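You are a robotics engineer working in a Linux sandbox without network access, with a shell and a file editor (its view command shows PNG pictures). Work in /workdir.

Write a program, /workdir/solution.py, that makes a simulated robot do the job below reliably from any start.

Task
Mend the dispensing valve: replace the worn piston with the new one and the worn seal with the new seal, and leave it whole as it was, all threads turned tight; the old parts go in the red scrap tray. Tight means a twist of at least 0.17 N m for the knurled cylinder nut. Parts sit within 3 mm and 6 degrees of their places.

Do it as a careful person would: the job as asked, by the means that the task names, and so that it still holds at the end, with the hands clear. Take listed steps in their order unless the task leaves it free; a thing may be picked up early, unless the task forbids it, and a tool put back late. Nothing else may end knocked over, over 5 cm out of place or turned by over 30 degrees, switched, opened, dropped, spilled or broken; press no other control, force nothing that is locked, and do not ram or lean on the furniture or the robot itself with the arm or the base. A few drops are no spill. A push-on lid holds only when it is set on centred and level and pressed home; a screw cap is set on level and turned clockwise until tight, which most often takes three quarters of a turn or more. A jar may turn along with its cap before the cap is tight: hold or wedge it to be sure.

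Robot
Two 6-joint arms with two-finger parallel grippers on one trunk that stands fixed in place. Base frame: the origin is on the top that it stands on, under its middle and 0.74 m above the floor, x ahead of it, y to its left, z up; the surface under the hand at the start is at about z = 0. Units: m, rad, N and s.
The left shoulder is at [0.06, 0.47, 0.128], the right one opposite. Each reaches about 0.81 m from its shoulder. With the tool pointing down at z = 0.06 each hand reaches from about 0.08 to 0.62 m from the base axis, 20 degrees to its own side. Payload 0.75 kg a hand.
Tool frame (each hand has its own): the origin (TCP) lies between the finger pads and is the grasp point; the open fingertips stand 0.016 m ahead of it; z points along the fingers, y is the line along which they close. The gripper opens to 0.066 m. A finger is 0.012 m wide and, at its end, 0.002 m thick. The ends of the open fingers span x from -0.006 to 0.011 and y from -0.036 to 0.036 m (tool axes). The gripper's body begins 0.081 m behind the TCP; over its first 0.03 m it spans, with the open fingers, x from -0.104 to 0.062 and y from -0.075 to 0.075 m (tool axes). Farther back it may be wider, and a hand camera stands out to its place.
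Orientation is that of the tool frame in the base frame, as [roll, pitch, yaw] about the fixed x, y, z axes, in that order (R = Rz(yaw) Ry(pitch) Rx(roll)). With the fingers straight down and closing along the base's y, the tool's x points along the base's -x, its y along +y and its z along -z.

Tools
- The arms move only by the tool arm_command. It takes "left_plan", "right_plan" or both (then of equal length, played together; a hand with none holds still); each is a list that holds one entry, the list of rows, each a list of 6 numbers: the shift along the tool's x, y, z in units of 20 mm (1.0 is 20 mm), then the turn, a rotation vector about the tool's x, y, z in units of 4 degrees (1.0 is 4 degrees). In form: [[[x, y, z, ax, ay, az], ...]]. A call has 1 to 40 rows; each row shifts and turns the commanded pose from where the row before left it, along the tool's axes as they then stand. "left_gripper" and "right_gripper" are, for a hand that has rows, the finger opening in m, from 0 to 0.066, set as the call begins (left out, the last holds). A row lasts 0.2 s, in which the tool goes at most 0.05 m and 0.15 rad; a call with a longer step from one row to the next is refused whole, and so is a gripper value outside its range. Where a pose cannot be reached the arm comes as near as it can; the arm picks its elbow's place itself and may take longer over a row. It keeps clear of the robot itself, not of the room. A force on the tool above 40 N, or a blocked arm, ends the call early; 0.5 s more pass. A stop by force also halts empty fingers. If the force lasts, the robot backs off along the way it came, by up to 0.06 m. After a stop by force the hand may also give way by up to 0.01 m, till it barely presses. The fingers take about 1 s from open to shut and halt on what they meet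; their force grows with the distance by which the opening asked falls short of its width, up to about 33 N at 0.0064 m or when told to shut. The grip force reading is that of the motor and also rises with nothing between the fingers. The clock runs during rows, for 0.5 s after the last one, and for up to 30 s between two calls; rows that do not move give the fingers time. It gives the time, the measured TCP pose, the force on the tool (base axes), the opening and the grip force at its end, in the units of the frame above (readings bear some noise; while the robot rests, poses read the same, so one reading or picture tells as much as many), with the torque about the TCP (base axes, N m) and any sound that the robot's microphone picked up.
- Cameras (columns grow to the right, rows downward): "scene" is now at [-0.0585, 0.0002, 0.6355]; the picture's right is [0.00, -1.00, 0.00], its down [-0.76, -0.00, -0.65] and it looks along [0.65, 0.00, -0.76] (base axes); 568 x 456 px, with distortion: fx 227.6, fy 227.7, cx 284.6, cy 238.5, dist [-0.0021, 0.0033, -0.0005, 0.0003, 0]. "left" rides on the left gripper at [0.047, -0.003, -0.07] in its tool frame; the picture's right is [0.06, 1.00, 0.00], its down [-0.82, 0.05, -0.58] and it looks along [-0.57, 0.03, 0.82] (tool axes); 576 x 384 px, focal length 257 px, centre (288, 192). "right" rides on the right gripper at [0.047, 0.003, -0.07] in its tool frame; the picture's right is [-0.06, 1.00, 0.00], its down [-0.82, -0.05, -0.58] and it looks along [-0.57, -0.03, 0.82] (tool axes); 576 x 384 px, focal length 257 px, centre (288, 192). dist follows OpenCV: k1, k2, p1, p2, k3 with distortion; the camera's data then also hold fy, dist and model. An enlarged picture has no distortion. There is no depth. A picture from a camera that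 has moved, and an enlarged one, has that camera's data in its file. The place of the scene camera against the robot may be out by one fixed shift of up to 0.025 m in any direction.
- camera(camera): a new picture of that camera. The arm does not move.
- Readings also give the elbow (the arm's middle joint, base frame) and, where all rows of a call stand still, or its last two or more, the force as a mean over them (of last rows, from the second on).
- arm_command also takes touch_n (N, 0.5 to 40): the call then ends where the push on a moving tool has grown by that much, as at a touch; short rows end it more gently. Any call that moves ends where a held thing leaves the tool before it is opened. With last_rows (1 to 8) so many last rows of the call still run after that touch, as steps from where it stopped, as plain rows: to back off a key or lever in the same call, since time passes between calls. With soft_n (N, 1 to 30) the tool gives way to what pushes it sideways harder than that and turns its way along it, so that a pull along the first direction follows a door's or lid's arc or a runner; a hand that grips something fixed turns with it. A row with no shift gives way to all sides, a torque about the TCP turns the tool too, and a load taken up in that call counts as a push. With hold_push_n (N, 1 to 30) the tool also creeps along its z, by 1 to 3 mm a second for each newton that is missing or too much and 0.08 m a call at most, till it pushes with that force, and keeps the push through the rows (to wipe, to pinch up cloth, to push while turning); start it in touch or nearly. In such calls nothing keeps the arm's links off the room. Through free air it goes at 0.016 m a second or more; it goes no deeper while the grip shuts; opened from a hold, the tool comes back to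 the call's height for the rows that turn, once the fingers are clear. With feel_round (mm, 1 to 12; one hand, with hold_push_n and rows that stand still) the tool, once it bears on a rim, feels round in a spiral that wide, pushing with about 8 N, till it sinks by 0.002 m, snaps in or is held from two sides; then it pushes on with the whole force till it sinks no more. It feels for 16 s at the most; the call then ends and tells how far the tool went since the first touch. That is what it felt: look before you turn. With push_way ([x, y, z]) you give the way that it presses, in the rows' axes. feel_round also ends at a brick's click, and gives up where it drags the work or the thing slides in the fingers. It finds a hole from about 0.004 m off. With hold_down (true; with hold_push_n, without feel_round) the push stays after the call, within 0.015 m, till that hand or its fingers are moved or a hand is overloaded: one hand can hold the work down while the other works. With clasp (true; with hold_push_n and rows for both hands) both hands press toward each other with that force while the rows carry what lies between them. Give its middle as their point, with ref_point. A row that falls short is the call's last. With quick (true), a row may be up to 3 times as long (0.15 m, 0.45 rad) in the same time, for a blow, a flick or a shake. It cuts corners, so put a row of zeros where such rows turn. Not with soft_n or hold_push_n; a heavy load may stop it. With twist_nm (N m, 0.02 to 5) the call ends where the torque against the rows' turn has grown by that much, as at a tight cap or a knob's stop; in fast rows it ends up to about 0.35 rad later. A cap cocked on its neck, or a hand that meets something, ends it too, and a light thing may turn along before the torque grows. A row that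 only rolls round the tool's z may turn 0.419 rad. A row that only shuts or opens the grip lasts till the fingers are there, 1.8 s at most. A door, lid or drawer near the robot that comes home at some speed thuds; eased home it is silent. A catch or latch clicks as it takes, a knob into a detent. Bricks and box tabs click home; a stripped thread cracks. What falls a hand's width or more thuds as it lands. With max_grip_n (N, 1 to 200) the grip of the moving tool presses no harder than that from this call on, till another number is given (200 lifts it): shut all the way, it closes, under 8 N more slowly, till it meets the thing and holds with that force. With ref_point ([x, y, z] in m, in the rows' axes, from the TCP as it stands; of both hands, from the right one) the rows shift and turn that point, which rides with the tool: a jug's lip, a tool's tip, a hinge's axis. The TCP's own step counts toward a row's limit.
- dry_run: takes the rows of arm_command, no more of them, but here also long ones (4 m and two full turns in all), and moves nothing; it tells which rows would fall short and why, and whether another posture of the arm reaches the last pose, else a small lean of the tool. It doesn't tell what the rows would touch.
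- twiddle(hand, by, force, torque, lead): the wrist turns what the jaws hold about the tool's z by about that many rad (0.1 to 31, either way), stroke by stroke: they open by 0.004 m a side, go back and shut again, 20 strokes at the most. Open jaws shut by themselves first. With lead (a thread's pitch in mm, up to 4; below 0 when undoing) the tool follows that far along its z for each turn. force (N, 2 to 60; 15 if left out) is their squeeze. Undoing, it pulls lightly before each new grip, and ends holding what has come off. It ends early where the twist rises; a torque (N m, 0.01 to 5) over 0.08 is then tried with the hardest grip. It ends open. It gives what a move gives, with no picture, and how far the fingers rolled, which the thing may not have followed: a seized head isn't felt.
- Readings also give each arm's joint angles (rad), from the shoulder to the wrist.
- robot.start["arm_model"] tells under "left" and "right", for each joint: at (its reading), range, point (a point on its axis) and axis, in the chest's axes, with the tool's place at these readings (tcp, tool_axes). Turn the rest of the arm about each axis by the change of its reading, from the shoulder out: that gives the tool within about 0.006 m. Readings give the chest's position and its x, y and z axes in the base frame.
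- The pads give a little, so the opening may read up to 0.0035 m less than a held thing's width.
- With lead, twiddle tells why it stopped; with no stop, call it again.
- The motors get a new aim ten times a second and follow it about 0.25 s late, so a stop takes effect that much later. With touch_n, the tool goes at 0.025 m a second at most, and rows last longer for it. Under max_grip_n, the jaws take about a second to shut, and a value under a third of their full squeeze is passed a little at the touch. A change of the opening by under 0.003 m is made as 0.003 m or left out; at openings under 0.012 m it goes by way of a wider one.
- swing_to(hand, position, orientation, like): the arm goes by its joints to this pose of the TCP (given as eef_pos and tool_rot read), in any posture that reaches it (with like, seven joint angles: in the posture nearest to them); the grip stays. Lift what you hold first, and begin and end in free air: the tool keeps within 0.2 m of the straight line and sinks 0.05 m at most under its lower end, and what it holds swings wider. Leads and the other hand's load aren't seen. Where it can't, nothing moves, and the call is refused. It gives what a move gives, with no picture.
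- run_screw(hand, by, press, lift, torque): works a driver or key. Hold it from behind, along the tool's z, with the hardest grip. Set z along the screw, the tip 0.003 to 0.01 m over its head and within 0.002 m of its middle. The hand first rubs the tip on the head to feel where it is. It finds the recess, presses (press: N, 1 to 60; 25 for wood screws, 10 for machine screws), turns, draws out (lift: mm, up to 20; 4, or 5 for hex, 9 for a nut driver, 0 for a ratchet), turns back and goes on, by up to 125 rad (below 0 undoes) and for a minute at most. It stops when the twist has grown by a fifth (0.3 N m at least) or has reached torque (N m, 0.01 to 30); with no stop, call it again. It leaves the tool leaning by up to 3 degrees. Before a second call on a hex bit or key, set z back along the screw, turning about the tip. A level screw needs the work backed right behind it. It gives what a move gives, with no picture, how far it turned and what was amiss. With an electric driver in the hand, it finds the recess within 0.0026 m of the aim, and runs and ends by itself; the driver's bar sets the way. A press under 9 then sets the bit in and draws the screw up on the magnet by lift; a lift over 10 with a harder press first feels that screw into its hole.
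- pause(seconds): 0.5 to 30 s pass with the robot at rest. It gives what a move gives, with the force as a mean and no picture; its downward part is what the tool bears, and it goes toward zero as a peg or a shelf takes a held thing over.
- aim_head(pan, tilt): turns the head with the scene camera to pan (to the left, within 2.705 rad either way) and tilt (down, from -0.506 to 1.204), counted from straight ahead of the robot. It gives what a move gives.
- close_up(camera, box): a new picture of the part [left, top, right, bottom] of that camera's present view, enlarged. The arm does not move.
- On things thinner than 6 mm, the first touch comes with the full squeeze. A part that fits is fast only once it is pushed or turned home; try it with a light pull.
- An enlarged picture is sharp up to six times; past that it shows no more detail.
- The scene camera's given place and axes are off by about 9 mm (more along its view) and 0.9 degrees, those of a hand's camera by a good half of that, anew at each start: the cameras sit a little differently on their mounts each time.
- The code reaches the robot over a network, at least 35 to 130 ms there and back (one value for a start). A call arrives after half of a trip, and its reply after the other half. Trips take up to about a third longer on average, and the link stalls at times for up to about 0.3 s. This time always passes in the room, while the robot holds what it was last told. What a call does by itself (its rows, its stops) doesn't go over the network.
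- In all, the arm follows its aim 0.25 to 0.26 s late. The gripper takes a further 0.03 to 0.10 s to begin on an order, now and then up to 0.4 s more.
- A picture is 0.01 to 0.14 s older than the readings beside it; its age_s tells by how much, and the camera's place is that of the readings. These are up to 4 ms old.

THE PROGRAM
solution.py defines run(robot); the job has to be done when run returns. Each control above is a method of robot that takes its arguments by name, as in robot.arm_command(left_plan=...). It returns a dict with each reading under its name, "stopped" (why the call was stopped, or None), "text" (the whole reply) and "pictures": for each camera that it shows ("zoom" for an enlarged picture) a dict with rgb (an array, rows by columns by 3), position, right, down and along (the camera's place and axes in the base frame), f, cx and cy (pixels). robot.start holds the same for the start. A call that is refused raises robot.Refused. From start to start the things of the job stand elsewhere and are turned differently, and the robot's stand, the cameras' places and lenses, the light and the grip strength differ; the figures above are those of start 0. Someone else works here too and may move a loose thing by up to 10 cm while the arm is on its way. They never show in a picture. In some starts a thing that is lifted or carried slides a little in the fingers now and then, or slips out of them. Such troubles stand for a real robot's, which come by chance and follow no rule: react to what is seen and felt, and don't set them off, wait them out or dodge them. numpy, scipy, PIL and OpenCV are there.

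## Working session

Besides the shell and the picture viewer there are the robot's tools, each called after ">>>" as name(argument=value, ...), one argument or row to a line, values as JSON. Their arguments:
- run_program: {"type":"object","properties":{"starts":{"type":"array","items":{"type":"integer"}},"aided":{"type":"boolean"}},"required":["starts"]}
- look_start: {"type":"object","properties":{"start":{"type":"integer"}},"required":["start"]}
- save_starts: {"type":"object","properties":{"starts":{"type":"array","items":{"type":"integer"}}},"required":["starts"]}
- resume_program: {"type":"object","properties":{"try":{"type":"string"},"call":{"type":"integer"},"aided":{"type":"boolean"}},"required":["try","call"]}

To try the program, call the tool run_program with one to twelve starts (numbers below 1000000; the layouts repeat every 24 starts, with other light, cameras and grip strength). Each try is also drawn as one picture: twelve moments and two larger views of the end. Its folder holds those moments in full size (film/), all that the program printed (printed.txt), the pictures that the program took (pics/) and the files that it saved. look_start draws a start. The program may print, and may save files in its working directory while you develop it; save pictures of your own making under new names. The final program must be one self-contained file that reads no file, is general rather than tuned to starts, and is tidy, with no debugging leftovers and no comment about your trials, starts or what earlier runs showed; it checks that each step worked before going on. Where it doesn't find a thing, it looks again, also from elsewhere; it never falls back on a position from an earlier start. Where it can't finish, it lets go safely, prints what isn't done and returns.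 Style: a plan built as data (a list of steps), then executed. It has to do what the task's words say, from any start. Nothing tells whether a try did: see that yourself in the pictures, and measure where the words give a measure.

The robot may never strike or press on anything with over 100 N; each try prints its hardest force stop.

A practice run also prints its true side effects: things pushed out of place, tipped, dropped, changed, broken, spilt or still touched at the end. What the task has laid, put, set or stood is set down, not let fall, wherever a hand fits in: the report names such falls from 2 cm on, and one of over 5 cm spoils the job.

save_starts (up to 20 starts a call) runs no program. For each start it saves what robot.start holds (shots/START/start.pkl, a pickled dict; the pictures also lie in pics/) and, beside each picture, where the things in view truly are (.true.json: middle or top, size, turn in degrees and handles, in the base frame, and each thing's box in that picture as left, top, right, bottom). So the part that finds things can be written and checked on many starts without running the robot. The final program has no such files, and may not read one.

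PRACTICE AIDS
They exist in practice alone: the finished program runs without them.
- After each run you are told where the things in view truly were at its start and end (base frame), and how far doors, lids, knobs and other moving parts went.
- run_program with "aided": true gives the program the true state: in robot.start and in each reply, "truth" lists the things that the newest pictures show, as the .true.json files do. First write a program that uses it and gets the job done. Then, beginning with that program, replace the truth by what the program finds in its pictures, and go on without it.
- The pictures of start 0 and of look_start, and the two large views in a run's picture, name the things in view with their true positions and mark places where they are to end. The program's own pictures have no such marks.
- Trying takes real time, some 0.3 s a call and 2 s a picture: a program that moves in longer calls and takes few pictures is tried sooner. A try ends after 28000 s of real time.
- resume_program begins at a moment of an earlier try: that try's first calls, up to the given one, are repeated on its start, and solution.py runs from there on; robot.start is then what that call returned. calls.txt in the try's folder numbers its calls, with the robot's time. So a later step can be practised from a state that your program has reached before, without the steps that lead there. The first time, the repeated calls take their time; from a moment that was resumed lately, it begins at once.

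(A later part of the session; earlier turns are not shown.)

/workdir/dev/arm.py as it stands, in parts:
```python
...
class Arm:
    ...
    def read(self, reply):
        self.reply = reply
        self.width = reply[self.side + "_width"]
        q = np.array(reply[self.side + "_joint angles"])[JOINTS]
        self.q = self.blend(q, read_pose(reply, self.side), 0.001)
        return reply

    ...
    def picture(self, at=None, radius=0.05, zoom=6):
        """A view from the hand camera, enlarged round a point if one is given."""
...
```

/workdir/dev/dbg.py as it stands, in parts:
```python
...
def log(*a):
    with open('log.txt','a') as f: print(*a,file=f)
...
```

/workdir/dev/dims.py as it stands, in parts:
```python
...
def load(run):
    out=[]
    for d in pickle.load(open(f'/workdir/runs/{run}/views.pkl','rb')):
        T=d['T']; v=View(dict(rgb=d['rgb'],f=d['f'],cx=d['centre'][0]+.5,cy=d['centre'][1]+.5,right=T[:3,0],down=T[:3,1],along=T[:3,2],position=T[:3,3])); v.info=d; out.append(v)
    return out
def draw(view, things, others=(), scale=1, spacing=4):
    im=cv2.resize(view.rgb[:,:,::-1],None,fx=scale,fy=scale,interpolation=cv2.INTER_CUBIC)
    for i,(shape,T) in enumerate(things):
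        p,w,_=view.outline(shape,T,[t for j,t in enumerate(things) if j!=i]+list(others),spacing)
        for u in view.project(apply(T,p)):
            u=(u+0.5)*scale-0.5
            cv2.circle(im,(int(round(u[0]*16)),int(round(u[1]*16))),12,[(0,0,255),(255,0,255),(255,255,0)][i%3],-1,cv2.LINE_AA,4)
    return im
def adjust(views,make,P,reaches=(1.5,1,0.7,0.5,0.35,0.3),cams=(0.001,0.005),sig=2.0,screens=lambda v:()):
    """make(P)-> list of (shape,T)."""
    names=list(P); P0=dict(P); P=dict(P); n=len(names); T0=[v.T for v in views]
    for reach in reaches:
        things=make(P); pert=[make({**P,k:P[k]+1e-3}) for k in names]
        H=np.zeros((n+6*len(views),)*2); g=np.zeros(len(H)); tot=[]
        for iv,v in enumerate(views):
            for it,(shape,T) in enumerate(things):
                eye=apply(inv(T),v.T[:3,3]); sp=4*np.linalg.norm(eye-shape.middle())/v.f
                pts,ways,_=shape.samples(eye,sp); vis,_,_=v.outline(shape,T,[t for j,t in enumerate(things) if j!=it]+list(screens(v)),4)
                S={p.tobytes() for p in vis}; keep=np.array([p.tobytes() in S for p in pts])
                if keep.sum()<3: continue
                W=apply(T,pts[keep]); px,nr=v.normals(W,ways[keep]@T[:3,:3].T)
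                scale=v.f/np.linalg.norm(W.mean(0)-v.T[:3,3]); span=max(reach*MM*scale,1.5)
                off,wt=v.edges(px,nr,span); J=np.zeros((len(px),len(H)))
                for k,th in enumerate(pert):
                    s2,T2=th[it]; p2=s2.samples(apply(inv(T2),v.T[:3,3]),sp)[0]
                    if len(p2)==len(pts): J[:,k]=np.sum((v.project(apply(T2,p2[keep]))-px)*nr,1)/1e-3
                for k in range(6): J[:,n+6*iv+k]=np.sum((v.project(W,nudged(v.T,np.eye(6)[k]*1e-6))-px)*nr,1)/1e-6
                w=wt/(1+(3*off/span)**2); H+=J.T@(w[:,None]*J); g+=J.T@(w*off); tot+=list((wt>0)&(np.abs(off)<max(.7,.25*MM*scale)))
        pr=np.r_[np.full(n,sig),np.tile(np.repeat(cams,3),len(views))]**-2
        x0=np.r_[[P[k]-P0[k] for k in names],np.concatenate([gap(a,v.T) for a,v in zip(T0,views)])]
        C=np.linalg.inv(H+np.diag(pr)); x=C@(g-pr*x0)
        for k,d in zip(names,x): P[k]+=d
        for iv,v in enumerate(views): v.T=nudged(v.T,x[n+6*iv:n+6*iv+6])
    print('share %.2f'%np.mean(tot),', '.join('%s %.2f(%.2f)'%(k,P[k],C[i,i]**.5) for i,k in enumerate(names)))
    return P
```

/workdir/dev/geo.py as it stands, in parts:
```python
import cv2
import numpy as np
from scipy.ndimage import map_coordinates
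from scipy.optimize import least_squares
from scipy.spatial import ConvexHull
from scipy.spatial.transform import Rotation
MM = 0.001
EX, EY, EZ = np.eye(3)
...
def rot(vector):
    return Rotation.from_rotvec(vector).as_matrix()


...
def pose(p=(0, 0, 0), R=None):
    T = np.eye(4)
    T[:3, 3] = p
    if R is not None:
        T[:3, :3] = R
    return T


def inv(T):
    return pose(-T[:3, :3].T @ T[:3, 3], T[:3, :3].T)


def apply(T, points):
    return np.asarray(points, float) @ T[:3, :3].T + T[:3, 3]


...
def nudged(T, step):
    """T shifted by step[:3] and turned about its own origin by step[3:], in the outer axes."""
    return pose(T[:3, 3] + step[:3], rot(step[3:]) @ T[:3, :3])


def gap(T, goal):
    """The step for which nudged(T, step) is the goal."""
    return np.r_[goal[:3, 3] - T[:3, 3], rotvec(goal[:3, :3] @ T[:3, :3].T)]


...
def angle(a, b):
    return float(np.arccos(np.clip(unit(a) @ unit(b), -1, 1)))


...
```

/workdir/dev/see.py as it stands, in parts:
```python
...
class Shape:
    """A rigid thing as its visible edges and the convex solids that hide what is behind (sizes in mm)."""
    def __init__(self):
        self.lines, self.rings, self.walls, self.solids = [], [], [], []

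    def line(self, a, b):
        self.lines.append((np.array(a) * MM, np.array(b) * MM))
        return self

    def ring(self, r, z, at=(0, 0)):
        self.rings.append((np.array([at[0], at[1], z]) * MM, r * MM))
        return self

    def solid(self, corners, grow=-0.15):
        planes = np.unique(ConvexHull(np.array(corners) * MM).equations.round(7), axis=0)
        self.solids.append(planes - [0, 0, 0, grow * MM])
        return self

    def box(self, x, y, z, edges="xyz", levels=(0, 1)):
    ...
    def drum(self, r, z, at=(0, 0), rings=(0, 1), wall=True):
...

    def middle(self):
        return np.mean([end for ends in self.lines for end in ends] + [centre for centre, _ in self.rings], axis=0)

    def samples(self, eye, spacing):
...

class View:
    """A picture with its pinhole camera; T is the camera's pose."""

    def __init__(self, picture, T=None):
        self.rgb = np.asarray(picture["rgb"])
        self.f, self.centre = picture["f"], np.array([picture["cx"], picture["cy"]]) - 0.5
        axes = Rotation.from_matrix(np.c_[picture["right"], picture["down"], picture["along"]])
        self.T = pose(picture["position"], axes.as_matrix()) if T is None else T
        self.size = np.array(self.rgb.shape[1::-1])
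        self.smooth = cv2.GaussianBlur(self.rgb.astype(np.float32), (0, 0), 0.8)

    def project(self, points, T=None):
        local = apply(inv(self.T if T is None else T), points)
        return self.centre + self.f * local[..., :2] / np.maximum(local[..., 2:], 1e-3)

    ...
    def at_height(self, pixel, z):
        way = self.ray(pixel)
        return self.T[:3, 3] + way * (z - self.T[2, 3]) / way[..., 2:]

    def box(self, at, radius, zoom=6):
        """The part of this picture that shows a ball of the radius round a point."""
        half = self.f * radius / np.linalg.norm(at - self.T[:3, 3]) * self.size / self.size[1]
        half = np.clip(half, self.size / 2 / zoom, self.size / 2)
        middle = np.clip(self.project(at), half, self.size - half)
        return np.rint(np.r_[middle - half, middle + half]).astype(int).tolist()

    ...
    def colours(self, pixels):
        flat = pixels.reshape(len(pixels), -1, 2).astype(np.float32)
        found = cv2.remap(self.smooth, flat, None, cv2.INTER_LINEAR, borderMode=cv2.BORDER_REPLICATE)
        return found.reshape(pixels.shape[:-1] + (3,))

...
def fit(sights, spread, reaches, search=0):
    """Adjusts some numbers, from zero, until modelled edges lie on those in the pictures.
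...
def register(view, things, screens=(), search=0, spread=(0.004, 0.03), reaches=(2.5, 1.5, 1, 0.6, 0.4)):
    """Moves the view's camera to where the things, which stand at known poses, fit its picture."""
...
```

View /workdir/pics/a.png

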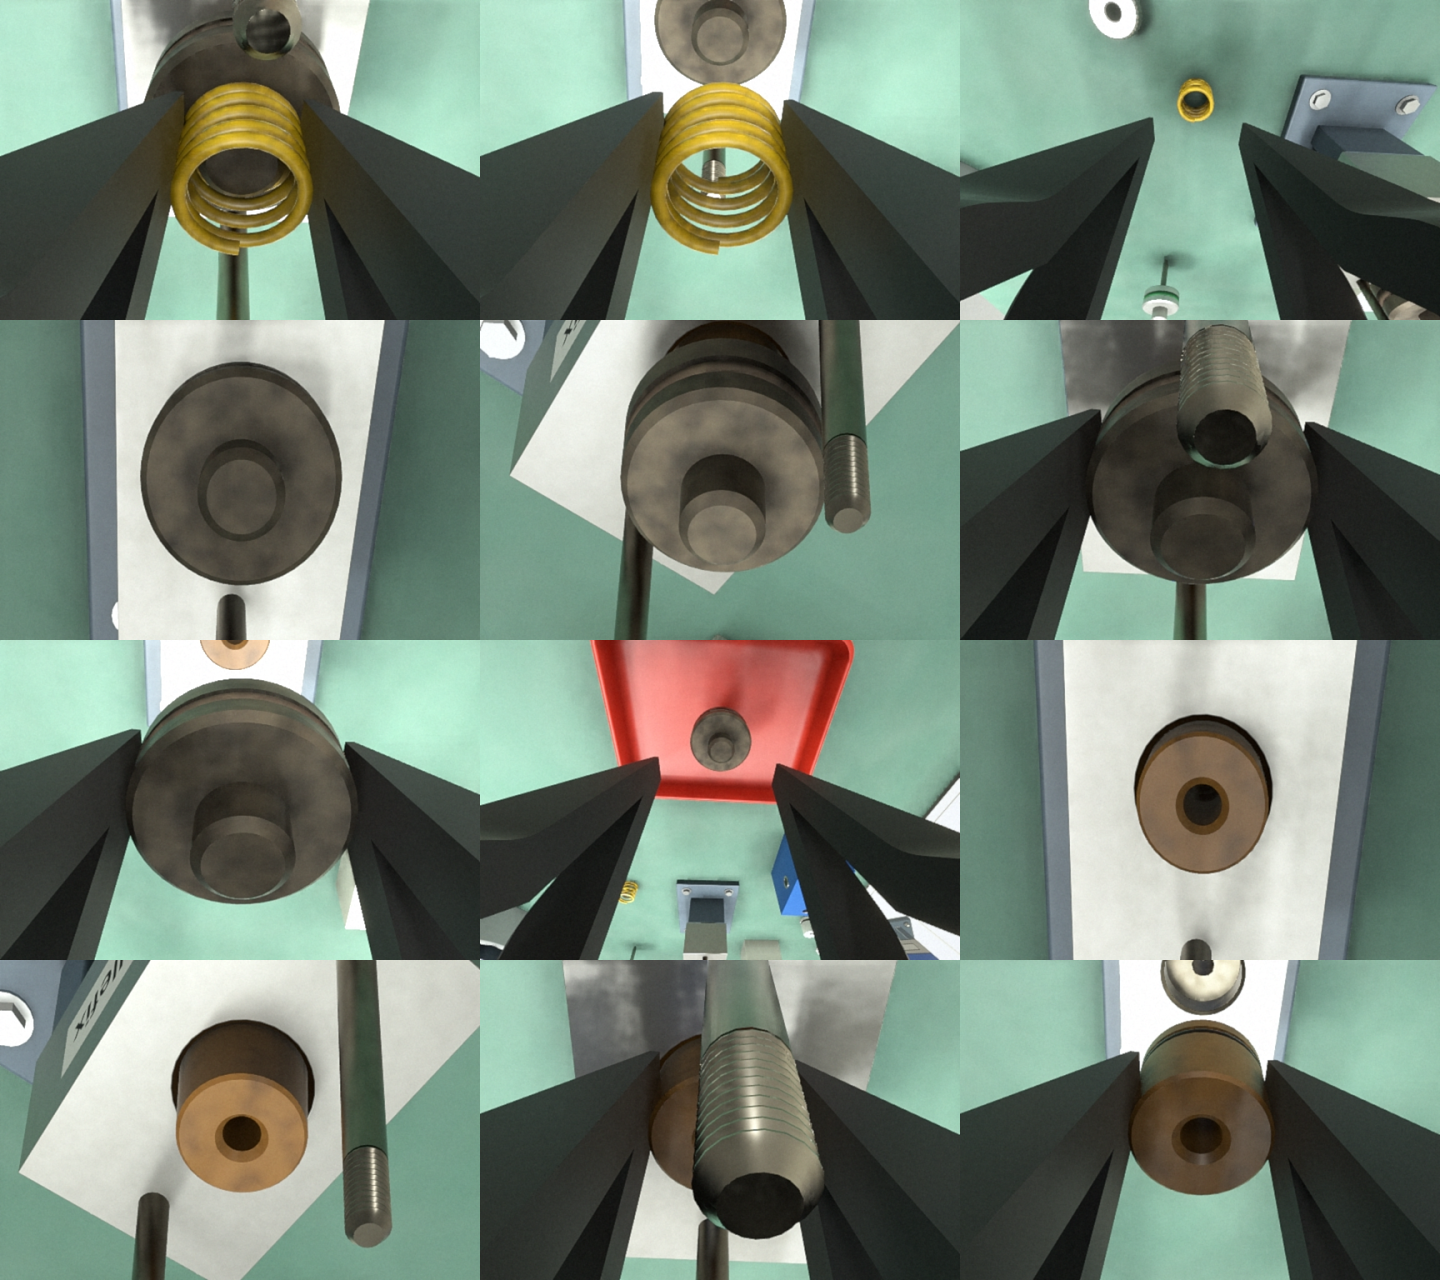

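```bash
cd /workdir/dev; mkdir -p old; cp *.py old/; python3 - <<'E'
import re
s=open('see.py').read()
s=s.replace('''        self.lines, self.rings, self.walls, self.solids = [], [], [], []
''','''        self.lines, self.rings, self.walls, self.solids, self.corners = [], [], [], [], []
''')
s=s.replace('''        self.solids.append(planes - [0, 0, 0, grow * MM])
''','''        self.solids.append(planes - [0, 0, 0, grow * MM])
        self.corners.append(np.array(corners) * MM)
''')
s=s.replace('''    def middle(self):
        return np.mean([end for ends in self.lines for end in ends] + [centre for centre, _ in self.rings], axis=0)
''','''    @cached_property
    def middle(self):
        return np.mean([end for ends in self.lines for end in ends] + [centre for centre, _ in self.rings], axis=0)

    @cached_property
    def skin(self):
        """Points all over the surface, about 4 mm apart."""
        points = []
        for corners in self.corners:
            for a, b, c in corners[ConvexHull(corners).simplices]:
                n = int(np.linalg.norm([b - a, c - a], axis=1).max() / 0.003) + 1
                u, v = np.array(np.triu_indices(n + 1)) / n
                points.append(a + np.outer(u, b - a) + np.outer(1 - v, c - a))
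        points = np.vstack(points)
        return points[np.unique(np.floor(points / 0.004), axis=0, return_index=True)[1]]

    def distance(self, points):
        """How far the nearest of the points is from the solids, at the least; below 0 inside."""
        return min((points @ planes[:, :3].T + planes[:, 3]).max(1).min(initial=1) for planes in self.solids)
''')
s=s.replace("shape.middle()","shape.middle")
s=s.replace('''class View:
    """A picture with its pinhole camera; T is the camera's pose."""

    def __init__(self, picture, T=None):
        self.rgb = np.asarray(picture["rgb"])
''','''def tints(rgb):
    """Red and blue against green, which light and shade leave much the same."""
    logs = np.log(rgb + 10.0)
    return logs[..., [0, 2]] - logs[..., [1]]


def mat_tint(picture):
    found = tints(cv2.blur(np.asarray(picture["rgb"]), (5, 5))).reshape(-1, 2)
    green = found[(found[:, 0] < -0.13) & (found[:, 1] < -0.02)]
    return np.median(green, axis=0) if len(green) > 500 else np.array([-0.24, -0.11])


class View:
    """A picture with its pinhole camera; T is the camera's pose, mat the tint that this camera gives the mat."""

    def __init__(self, picture, T=None, mat=None):
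        self.rgb, self.mat = np.asarray(picture["rgb"]), mat
''')
open('see.py','w').write(s)
g=open('geo.py').read()
g=g.replace("import cv2\n","from functools import cached_property\n\nimport cv2\n").replace("from scipy.ndimage import map_coordinates\nfrom scipy.optimize import least_squares\n","")
open('geo.py','w').write(g)
d=open('dims.py').read().replace("shape.middle()","shape.middle"); open('dims.py','w').write(d)
E
cat > model.py <<'E'
from see import *
# ---------------------------------------------------------------- the things (sizes in mm, origin under the middle)

STUD = 29
PAD = np.array([2, 0, 10.5]) * MM


def stand_shape():
    """The bolted part of the valve: plate, legs, body and the two studs."""
    shape = Shape().box((-24, 24), (-38, 38), (40, 72)).box((-39.1, 39.1), (-65.1, 65.1), (0, 6.5), "xy", (1,))
    for side in (-1, 1):
        shape.box((-21, 21), (24 * side, 38 * side), (8, 40), "z")
        shape.ring(6, 9, (-27, 54 * side)).ring(6, 9, (27, 54 * side))
        shape.drum(2.95, (72, 130.5), (0, side * STUD), rings=(0,)).ring(1.85, 133.1, (0, side * STUD))
    return shape.ring(12.25, 72)


def piston_shape():
    shape = Shape().drum(17.03, (35.9, 46.7)).ring(15.87, 48).ring(15.87, 34.7)
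    shape.drum(7.03, (48, 56.4)).ring(5.55, 58)
    return shape.drum(3, (5, 34.7), rings=()).drum(1.3, (0, 5), rings=(0,), wall=False)


def finger_edges(width):
    shape = Shape()
    for side in (-1, 1):
        for a, b in (((7.7, -0.11, 16), (-1.78, -0.11, 16)), ((-1.78, -0.11, 16), (-14.57, 3.5, -20)),
                     ((8.52, 2.74, 14), (12.33, 11.16, -5))):
            shape.line(*[(x, side * (width / MM / 2 + y), z) for x, y, z in (a, b)])
    return shape


def fingers_shape(width, tip=16):
    shape = Shape()
    for side in (-1, 1):
        sections = ((tip, -1.8, 8.6, 1.8), (-20, -14.6, 15.3, 18), (-55, -27, 22, 36), (-81, -36, 24, 42))
        shape.solid([(x, side * (width / MM / 2 + y), z) for z, x0, x1, thick in sections
                     for x in (x0, x1) for y in (0, thick)], 0.6)
    return shape


HAND = (Shape().box((-104, 62), (-30, 30), (-111, -81)).box((-40, 35), (-75, 75), (-111, -81))
        .box((30, 64), (-22, 22), (-90, -58)).box((-50, 50), (-50, 50), (-240, -111)))
STAND = stand_shape()
HEAD_POLE = Shape().drum(55, (0, 400))


class Kind:
    """How a thing looks, how it comes to rest on the mat, and how it is held.

    Tint is against the mat's; anchor is the height of its bulk's middle and radius that of its bulk; tilts (degrees)
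    are its ways of lying; round things look alike all round their own z. The fingers take it across its width at the
    height of its grip, and at its seat the hand may lean by so many degrees against its axis.
    """

    def __init__(self, shape, tint, anchor, radius, tilts=(0,), round=True, width=0, grip=0, lean=0):
        self.shape, self.tint, self.round, self.lean = shape, np.array(tint), round, lean
        self.anchor, self.radius, self.width, self.grip = EZ * anchor * MM, radius * MM, width * MM, grip * MM
        self.tilts = np.radians(tilts)

    def lying(self, at, tilt=0.0, heading=0.0):
        """Its pose at rest with the anchor over a point of the surface."""
        R = rot(EZ * heading) @ rot(EY * tilt)
        return pose(at - R @ self.anchor * [1, 1, 0] - EZ * (np.vstack(self.shape.corners) @ R[2]).min(), R)

    def rests(self, step):
        """Each tilt and heading at which it may lie."""
        for tilt in self.tilts:
            upright = abs(np.sin(tilt)) < 0.01
            for heading in [0] if upright and self.round else np.arange(-np.pi / 2, np.pi / 2 if upright else 1.5 * np.pi, step):
                yield tilt, heading


GREY = (0.23, 0.08)
SEAL_SHAPE = Shape().drum(10.55, (0, 22)).ring(4.44, 22)
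SEAL = Kind(SEAL_SHAPE, GREY, 11, 12, (0, 90, 180), width=21, grip=17.5, lean=15)
WORN_SEAL = Kind(SEAL_SHAPE, (0.5, -0.28), 11, 12, (0, 90, 180), width=21, grip=17.5, lean=15)
PISTON = Kind(piston_shape(), GREY, 41, 16, (0, 66, 90, 136, 180), width=33, grip=41, lean=45)
WORN_PISTON = Kind(PISTON.shape, (0.31, -0.03), 41, 16, (0, 66, 90, 136, 180), width=33, grip=41, lean=45)
SPRING = Kind(Shape().drum(9.95, (0, 20), rings=()).ring(9.95, 18.3).ring(7.55, 18.3), (0.38, -0.7), 10, 11, (0, 90),
              width=19.5, grip=11, lean=30)
NUT = Kind(Shape().drum(10.3, (4, 13.3), rings=(0,)).drum(7.5, (0, 4), rings=(0,)).ring(10.2, 14).ring(3.75, 14),
           GREY, 8, 11, (0, 90, 180), width=20.6, grip=8)
CYLINDER = Kind(Shape().box((-23.9, 23.9), (-38, 38), (0, 52)).ring(3.3, 52, (0, STUD)).ring(3.3, 52, (0, -STUD)),
                (-0.36, 0.58), 26, 34, round=False, width=47.8, grip=33, lean=15)
HOLDER = Kind(Shape().box((-30, 30), (-30, 30), (0, 38), levels=(1,)).ring(3.4, 38), GREY, 19, 36, round=False)
TRAY = Kind(Shape().box((-70, 70), (-55, 55), (0, 28), "xy", (1,)), (1.2, -0.09), 14, 62, round=False)
E
cat > find.py <<'E'
from model import *
# ---------------------------------------------------------------- finding things in pictures

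class Chart:
    """A square of a level plane as a view shows it, seen from straight above."""

    def __init__(self, view, middle, reach, cell):
        self.view, self.middle, self.cell, self.half = view, np.asarray(middle, float), cell, int(reach / cell)
        steps = np.arange(-self.half, self.half + 1) * cell
        self.points = self.middle + np.stack(np.meshgrid(steps, steps, [0], indexing="ij"), -1)[:, :, 0]
        pixels = view.project(self.points)
        self.rgb, self.seen = view.colours(pixels), view.inside(pixels, 1)
        self.tints = tints(self.rgb) - view.mat
        self.mat = self.seen & (np.linalg.norm(self.tints, axis=-1) < 0.13)
        self.dark = self.rgb[..., 1] < 0.5 * np.median(self.rgb[self.mat, 1]) if self.mat.any() else self.mat

    def shadow(self, things, grow=0.0):
        """The cells in front of or behind the things."""
        mask, eye = np.zeros(self.seen.shape, np.uint8), self.view.T[:3, 3]
        for shape, T in things:
            for corners in shape.corners:
                ways = apply(T, corners) - eye
                cast = eye + ways * (self.middle[2] - eye[2]) / np.minimum(ways[:, 2:], -0.005)
                cells = np.clip((cast - self.middle)[:, 1::-1] / self.cell + self.half, -3e4, 3e4)
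                cv2.fillConvexPoly(mask, cv2.convexHull(np.int32(np.rint(cells * 16))), 1, cv2.LINE_8, 4)
        return self.widen(mask, grow)

    def widen(self, mask, by):
        size = 2 * int(round(by / self.cell)) + 1
        return cv2.dilate(np.uint8(mask), cv2.getStructuringElement(cv2.MORPH_ELLIPSE, (size, size))) > 0

    def evidence(self, kind, known):
        """For each cell: 1 for the kind's colour, -1 for another, 0 where the view cannot tell."""
        off = np.linalg.norm(self.tints - kind.tint, axis=-1) / np.linalg.norm(kind.tint)
        likeness = np.clip(2.2 - 4 * off, -1, 1)
        hidden = ~self.seen | self.shadow(known, 0.002)
        return np.float32(np.where(hidden | (self.dark & (likeness > 0) & (kind.tint[0] < 0.3)), 0, likeness))

    def scores(self, evidence, inside, kind):
        """How well an outline, laid on each cell in turn, holds the evidence and has none round it."""
        rim = self.widen(inside, 0.7 * kind.radius) & ~self.widen(inside, 0.2 * kind.radius)
        far = np.abs(np.argwhere(rim) - self.half).max(initial=1)
        part = (slice(self.half - far, self.half + far + 1),) * 2
        total = cv2.filter2D(evidence, -1, np.float32(inside[part]), borderType=cv2.BORDER_CONSTANT)
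        total -= cv2.filter2D(np.maximum(evidence, 0), -1, np.float32(rim[part]), borderType=cv2.BORDER_CONSTANT) * 0.7
        return total * self.cell ** 2 / (np.pi * kind.radius ** 2)


def candidates(view, kind, known, middle, reach):
    """Places within the reach where a patch of the kind's size and colour shows, the likeliest first."""
    chart = Chart(view, [middle[0], middle[1], min(kind.anchor[2], 0.025)], reach, kind.radius / 6)
    disc = np.linalg.norm(chart.points - chart.middle, axis=-1) < 1.1 * kind.radius
    scores = chart.scores(chart.evidence(kind, known), disc, kind)
    peaks = (scores > 0.12) & (scores == cv2.dilate(scores, np.ones((17, 17))))
    return chart.points[peaks][np.argsort(-scores[peaks])]


def on_ray(view, kind, point, tilt, heading):
    """The pose at rest in which the kind's anchor is seen in the direction of a point."""
    height = apply(kind.lying(np.zeros(3), tilt, heading), kind.anchor)[2]
    return kind.lying(view.at_height(view.project(point), height) * [1, 1, 0], tilt, heading)


def guesses(view, kind, known, point):
    """For each way of lying, the pose near a point whose outline suits the colours best, with its score."""
    extent = np.linalg.norm(np.vstack(kind.shape.corners) - kind.anchor, axis=1).max()
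    chart = Chart(view, point, 1.8 * extent + 1.5 * kind.radius, kind.radius / 14)
    evidence, best = chart.evidence(kind, known), {}
    near = np.linalg.norm(chart.points - chart.middle, axis=-1) < 1.2 * kind.radius
    for tilt, heading in kind.rests(np.radians(10)):
        inside = chart.shadow([(kind.shape, on_ray(view, kind, point, tilt, heading))])
        scores = np.where(near, chart.scores(evidence, inside, kind), -9)
        if scores.max() > best.get(tilt, (0,))[0]:
            best[tilt] = scores.max(), on_ray(view, kind, chart.points.reshape(-1, 3)[scores.argmax()], tilt, heading)
    return sorted(best.values(), key=lambda guess: -guess[0])


def refine(view, kind, T, screens, spread, reaches=(2.5, 1.5, 1, 0.6, 0.4), search=0):
    """The pose next to T at which the kind's edges fit the picture, and how well they do."""
    def place(step):
        return nudged(T @ pose(kind.anchor), step) @ pose(-kind.anchor)

    match = fit([(view, kind.shape, place, screens)], spread, np.array(reaches) * MM, search)
    return place(match.numbers), match


def colour_score(view, kind, T, known):
    """The mean evidence within the kind's outline at a pose, and the share of that outline that can be judged."""
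    chart = Chart(view, apply(T, kind.anchor), 4 * kind.radius, kind.radius / 14)
    evidence = chart.evidence(kind, known)[chart.shadow([(kind.shape, T)])]
    return evidence.sum() / max(np.count_nonzero(evidence), 1), np.count_nonzero(evidence) / max(len(evidence), 1)


def identify(view, kind, known, point, rise=0.0003):
    """The pose of a thing of this kind that lies near a point and how sure that is; rise is the doubt in its height."""
    found, tried = (0.0, None), guesses(view, kind, known, point)
    for score, guess in tried:
        if score > 0.7 * tried[0][0]:
            T, match = refine(view, kind, guess, known, [0.004, 0.004, rise, 0.01, 0.01, 0.1])
            colour, judged = colour_score(view, kind, T, known)
            sure = match.share * np.clip(colour + 0.4, 0, 1) * min(1, judged / 0.4) * (score / tried[0][0]) ** 2
            log('     guess tilt %.0f score %.2f share %.2f n %d colour %.2f judged %.2f sure %.2f' % (np.degrees(angle(T[:3, 2], EZ)), score, match.share, match.count, colour, judged, sure), apply(T, kind.anchor) * 1000)  #dev
            found = max(found, (sure, T), key=lambda pair: pair[0])
    return found
E
cat > t13.py <<'E'
from dims import *
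import find,time,sys
from find import *
find.log=lambda *a:print(*a)
ims=[]
for s in (0,5,6,9,13,18):
    d=pickle.load(open(f'../runs/017_start{s}/scene.pkl','rb')); tr=d['truth']
    V=pose(np.array(tr['blue air cylinder']['centre'])*[1,1,0])
    mat=mat_tint(d['wide']); z=View(d['blue air cylinder'],mat=mat); z.T=inv(V)@z.T; T0=z.T
    valve=[(STAND,np.eye(4)),(CYLINDER.shape,pose([0,0,.072])),(NUT.shape,pose([0,.029,.124])),(NUT.shape,pose([0,-.029,.124]))]
    m=register(z,valve,(),0.04,(0.02,0.016),(5,4,3,2,1.5,1,0.7))
    fix=z.T@inv(T0)@inv(V)
    def view(k):
        v=View(d[k],mat=mat); v.T=fix@v.T; return v
    w=view('wide'); print('start',s,'mat',mat,'share %.2f'%m.share,gap(T0,z.T)*1000)
    known=list(valve)
    for name,kind in (('red scrap tray',TRAY),('holder',HOLDER),('new piston',PISTON),('new seal',SEAL)):
        t=time.time(); c=candidates(w,kind,known,[0,0,0],0.42)
        true=np.array(tr[name]['centre'])-V[:3,3] if name in tr else np.array([.1,-.135,.019])
        dist=np.linalg.norm((c-true)[:,:2],axis=1)
        print(' ',name,len(c),'rank',dist.argmin() if len(c) else None,'%.0f'%(dist.min(initial=9)*1000),true*1000)
        if not len(c) or dist.min()>.04: continue
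        v=view(name) if name in d else w
        sure,T=identify(v,kind,known,c[dist.argmin()]); print('   t %.1f'%(time.time()-t))
        if T is not None:
            ims.append(cv2.resize(draw(v,[(kind.shape,T)],known),(380,305),interpolation=cv2.INTER_AREA)); known.append((kind.shape,T))
while len(ims)%4: ims.append(ims[0]*0)
cv2.imwrite('../pics/a.png',np.vstack([np.hstack(ims[i:i+4]) for i in range(0,len(ims),4)]))
E
python3 t13.py
```

```text
start 0 mat [-0.23 -0.14] share 0.65 [  0.72 -14.21 -14.89  -0.49  -7.26   0.6 ]
  red scrap tray 1 rank 0 4 [  0. 265.  14.]
     guess tilt 1 score 1.19 share 0.70 n 178 colour 0.72 judged 1.00 sure 0.70 [ -0.23 261.95  13.96]
   t 0.1
  holder 17 rank 0 9 [ 100. -135.   19.]
     guess tilt 0 score 1.32 share 1.00 n 30 colour 0.87 judged 1.00 sure 1.00 [ 100.53 -135.14   18.99]
   t 0.1
  new piston 165 rank 25 181 [-106. -257.   24.]
  new seal 975 rank 39 124 [100.   5.  11.]
start 5 mat [-0.22 -0.11] share 0.71 [  4.88   6.39 -19.9  -19.31   6.77 -12.49]
  red scrap tray 1 rank 0 4 [  0. 265.  14.]
     guess tilt 1 score 1.22 share 0.75 n 204 colour 0.75 judged 1.00 sure 0.75 [ -0.3  264.74  13.82]
   t 0.1
  holder 43 rank 0 4 [ 100. -135.   19.]
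     guess tilt 0 score 1.21 share 1.00 n 34 colour 0.86 judged 1.00 sure 1.00 [  99.83 -134.83   18.99]
   t 0.1
  new piston 1068 rank 0 22 [ 181. -157.   29.]
     guess tilt 136 score 0.96 share 0.34 n 109 colour 0.56 judged 1.00 sure 0.33 [ 206.13 -162.31   15.97]
     guess tilt 66 score 0.91 share 0.32 n 152 colour 0.51 judged 1.00 sure 0.26 [ 204.05 -161.36   17.86]
     guess tilt 90 score 0.85 share 0.41 n 140 colour 0.48 judged 1.00 sure 0.28 [ 204.94 -162.18   17.01]
     guess tilt 180 score 0.79 share 0.35 n 138 colour 0.44 judged 1.00 sure 0.20 [ 208.48 -162.75   15.38]
     guess tilt 0 score 0.79 share 0.73 n 176 colour 0.41 judged 1.00 sure 0.40 [ 180.62 -157.07   40.98]
   t 0.6
  new seal 3785 rank 0 3 [-105.   41.   11.]
     guess tilt 0 score 1.24 share 0.47 n 81 colour 0.95 judged 0.99 sure 0.47 [-104.78   41.12   11.  ]
     guess tilt 180 score 1.24 share 0.55 n 67 colour 0.94 judged 0.99 sure 0.55 [-104.85   41.13   11.  ]
     guess tilt 90 score 1.12 share 0.31 n 67 colour 0.77 judged 0.99 sure 0.26 [-104.69   41.41   10.55]
   t 0.2
start 6 mat [-0.2  -0.13] share 0.70 [  8.89  12.3  -24.54  -6.09  -4.41  -5.62]
  red scrap tray 1 rank 0 11 [  0. 265.  14.]
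     guess tilt 1 score 1.21 share 0.80 n 188 colour 0.73 judged 1.00 sure 0.80 [ -3.38 264.65  13.87]
   t 0.1
  holder 52 rank 0 5 [ 100. -135.   19.]
     guess tilt 0 score 0.97 share 0.60 n 30 colour 0.91 judged 1.00 sure 0.60 [ 108.69 -135.39   19.  ]
   t 0.1
  new piston 200 rank 6 154 [-121. -100.   17.]
  new seal 1583 rank 482 8 [112.   4.  11.]
     guess tilt 0 score 0.49 share 0.67 n 27 colour 0.97 judged 0.28 sure 0.47 [111.95   3.74  11.  ]
     guess tilt 180 score 0.49 share 0.72 n 18 colour 0.98 judged 0.28 sure 0.51 [111.94   3.7   11.  ]
     guess tilt 90 score 0.48 share 0.76 n 17 colour 0.98 judged 0.28 sure 0.54 [112.03   4.07  10.55]
   t 0.2
start 9 mat [-0.26 -0.12] share 0.68 [-13.32   1.82 -22.01  -2.64  -3.24  -7.74]
  red scrap tray 1 rank 0 4 [  0. 265.  14.]
     guess tilt 1 score 1.18 share 0.70 n 206 colour 0.71 judged 1.00 sure 0.70 [ -0.18 261.62  13.95]
   t 0.1
  holder 28 rank 0 9 [ 100. -135.   19.]
     guess tilt 0 score 1.24 share 1.00 n 34 colour 0.88 judged 1.00 sure 1.00 [  99.62 -135.     19.  ]
   t 0.1
  new piston 584 rank 0 4 [ 25. -87.  24.]
     guess tilt 66 score 1.01 share 0.21 n 196 colour 0.85 judged 0.84 sure 0.21 [ 29.21 -82.55  17.85]
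     guess tilt 136 score 1.00 share 0.36 n 157 colour 0.77 judged 0.87 sure 0.36 [ 30.59 -80.65  15.98]
     guess tilt 90 score 0.95 share 0.24 n 201 colour 0.85 judged 0.82 sure 0.21 [ 29.61 -81.82  17.02]
     guess tilt 180 score 0.93 share 0.29 n 157 colour 0.67 judged 0.90 sure 0.24 [ 31.06 -80.82  15.41]
     guess tilt 0 score 0.88 share 0.28 n 196 colour 0.62 judged 0.88 sure 0.21 [ 14.41 -79.85  41.  ]
   t 0.6
  new seal 2805 rank 0 4 [-28. 102.  11.]
     guess tilt 0 score 1.38 share 0.51 n 76 colour 0.95 judged 0.98 sure 0.51 [-27.67 102.5   11.  ]
     guess tilt 180 score 1.38 share 0.56 n 63 colour 0.95 judged 0.98 sure 0.56 [-27.72 102.48  11.  ]
     guess tilt 90 score 1.32 share 0.40 n 63 colour 0.85 judged 0.98 sure 0.36 [-27.62 102.18  10.55]
   t 0.2
start 13 mat [-0.24 -0.1 ] share 0.73 [ -6.5   12.2  -13.17  10.99  -0.45 -18.78]
  red scrap tray 1 rank 0 4 [  0. 265.  14.]
     guess tilt 1 score 1.23 share 0.69 n 210 colour 0.73 judged 1.00 sure 0.69 [ -0.34 261.77  13.95]
   t 0.1
  holder 20 rank 0 9 [ 100. -135.   19.]
     guess tilt 0 score 1.31 share 1.00 n 33 colour 0.88 judged 1.00 sure 1.00 [  99.51 -135.07   19.  ]
   t 0.1
  new piston 354 rank 34 109 [-126. -157.   25.]
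  new seal 1612 rank 0 2 [ -82. -261.   11.]
     guess tilt 0 score 1.31 share 0.44 n 82 colour 0.93 judged 0.98 sure 0.44 [ -81.88 -261.1    11.  ]
     guess tilt 180 score 1.31 share 0.52 n 69 colour 0.94 judged 0.98 sure 0.52 [ -81.92 -261.09   11.  ]
     guess tilt 90 score 1.23 share 0.33 n 69 colour 0.81 judged 0.98 sure 0.29 [ -81.6  -260.84   10.54]
   t 0.2
start 18 mat [-0.27 -0.05] share 0.66 [ 16.56 -11.67 -17.8    9.56  16.07 -15.25]
  red scrap tray 1 rank 0 4 [  0. 265.  14.]
     guess tilt 1 score 1.19 share 0.65 n 218 colour 0.72 judged 1.00 sure 0.65 [ -0.19 261.85  13.94]
   t 0.1
  holder 81 rank 0 4 [ 100. -135.   19.]
     guess tilt 0 score 1.38 share 0.97 n 34 colour 0.92 judged 1.00 sure 0.97 [  99.61 -135.16   18.99]
   t 0.1
  new piston 2789 rank 0 19 [ 184. -145.   29.]
     guess tilt 136 score 0.98 share 0.28 n 115 colour 0.60 judged 1.00 sure 0.28 [ 209.02 -148.71   15.96]
     guess tilt 66 score 0.95 share 0.28 n 159 colour 0.54 judged 1.00 sure 0.24 [ 205.69 -147.45   17.86]
     guess tilt 90 score 0.87 share 0.36 n 154 colour 0.50 judged 1.00 sure 0.26 [ 207.45 -148.64   17.  ]
     guess tilt 0 score 0.84 share 0.71 n 190 colour 0.45 judged 1.00 sure 0.43 [ 183.27 -144.67   40.97]
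     guess tilt 180 score 0.83 share 0.29 n 150 colour 0.46 judged 1.00 sure 0.18 [ 210.36 -149.54   15.38]
   t 0.6
  new seal 7399 rank 0 3 [ 43. 119.  11.]
     guess tilt 0 score 1.52 share 0.51 n 75 colour 0.96 judged 0.98 sure 0.51 [ 42.63 118.92  11.  ]
     guess tilt 180 score 1.52 share 0.55 n 62 colour 0.96 judged 0.98 sure 0.55 [ 42.65 118.84  11.  ]
     guess tilt 90 score 1.47 share 0.40 n 62 colour 0.88 judged 0.99 sure 0.38 [ 42.46 119.42  10.54]
   t 0.2
```

```bash
cd /workdir/dev; cat > t14.py <<'E'
from dims import *
from find import *
ims=[]
for s,k in ((0,'new piston'),(5,'new piston'),(6,'new piston'),(9,'new piston'),(13,'new piston'),(18,'new seal')):
    d=pickle.load(open(f'../runs/017_start{s}/scene.pkl','rb')); v=View(d[k]); mat=mat_tint(d['wide'])
    t=tints(v.smooth)-mat; c=np.int32(v.size/2)
    far=np.linalg.norm(t,axis=-1); ys,xs=np.nonzero(far[c[1]-90:c[1]+90,c[0]-90:c[0]+90]>0.15); c=c-90+[int(np.median(xs)),int(np.median(ys))]
    sl=(slice(c[1]-85,c[1]+85),slice(c[0]-85,c[0]+85))
    a=v.rgb[sl][:,:,::-1]; t0=np.uint8(np.clip(128+t[sl]*400,0,255))
    ims.append(np.hstack([cv2.resize(x,(425,425),interpolation=cv2.INTER_CUBIC) for x in (a,np.dstack([t0[...,0]]*3))]))
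cv2.imwrite('../pics/a.png',np.vstack([np.hstack(ims[i:i+2]) for i in range(0,6,2)]))
E
python3 t14.py
```

```text
(no output)
```

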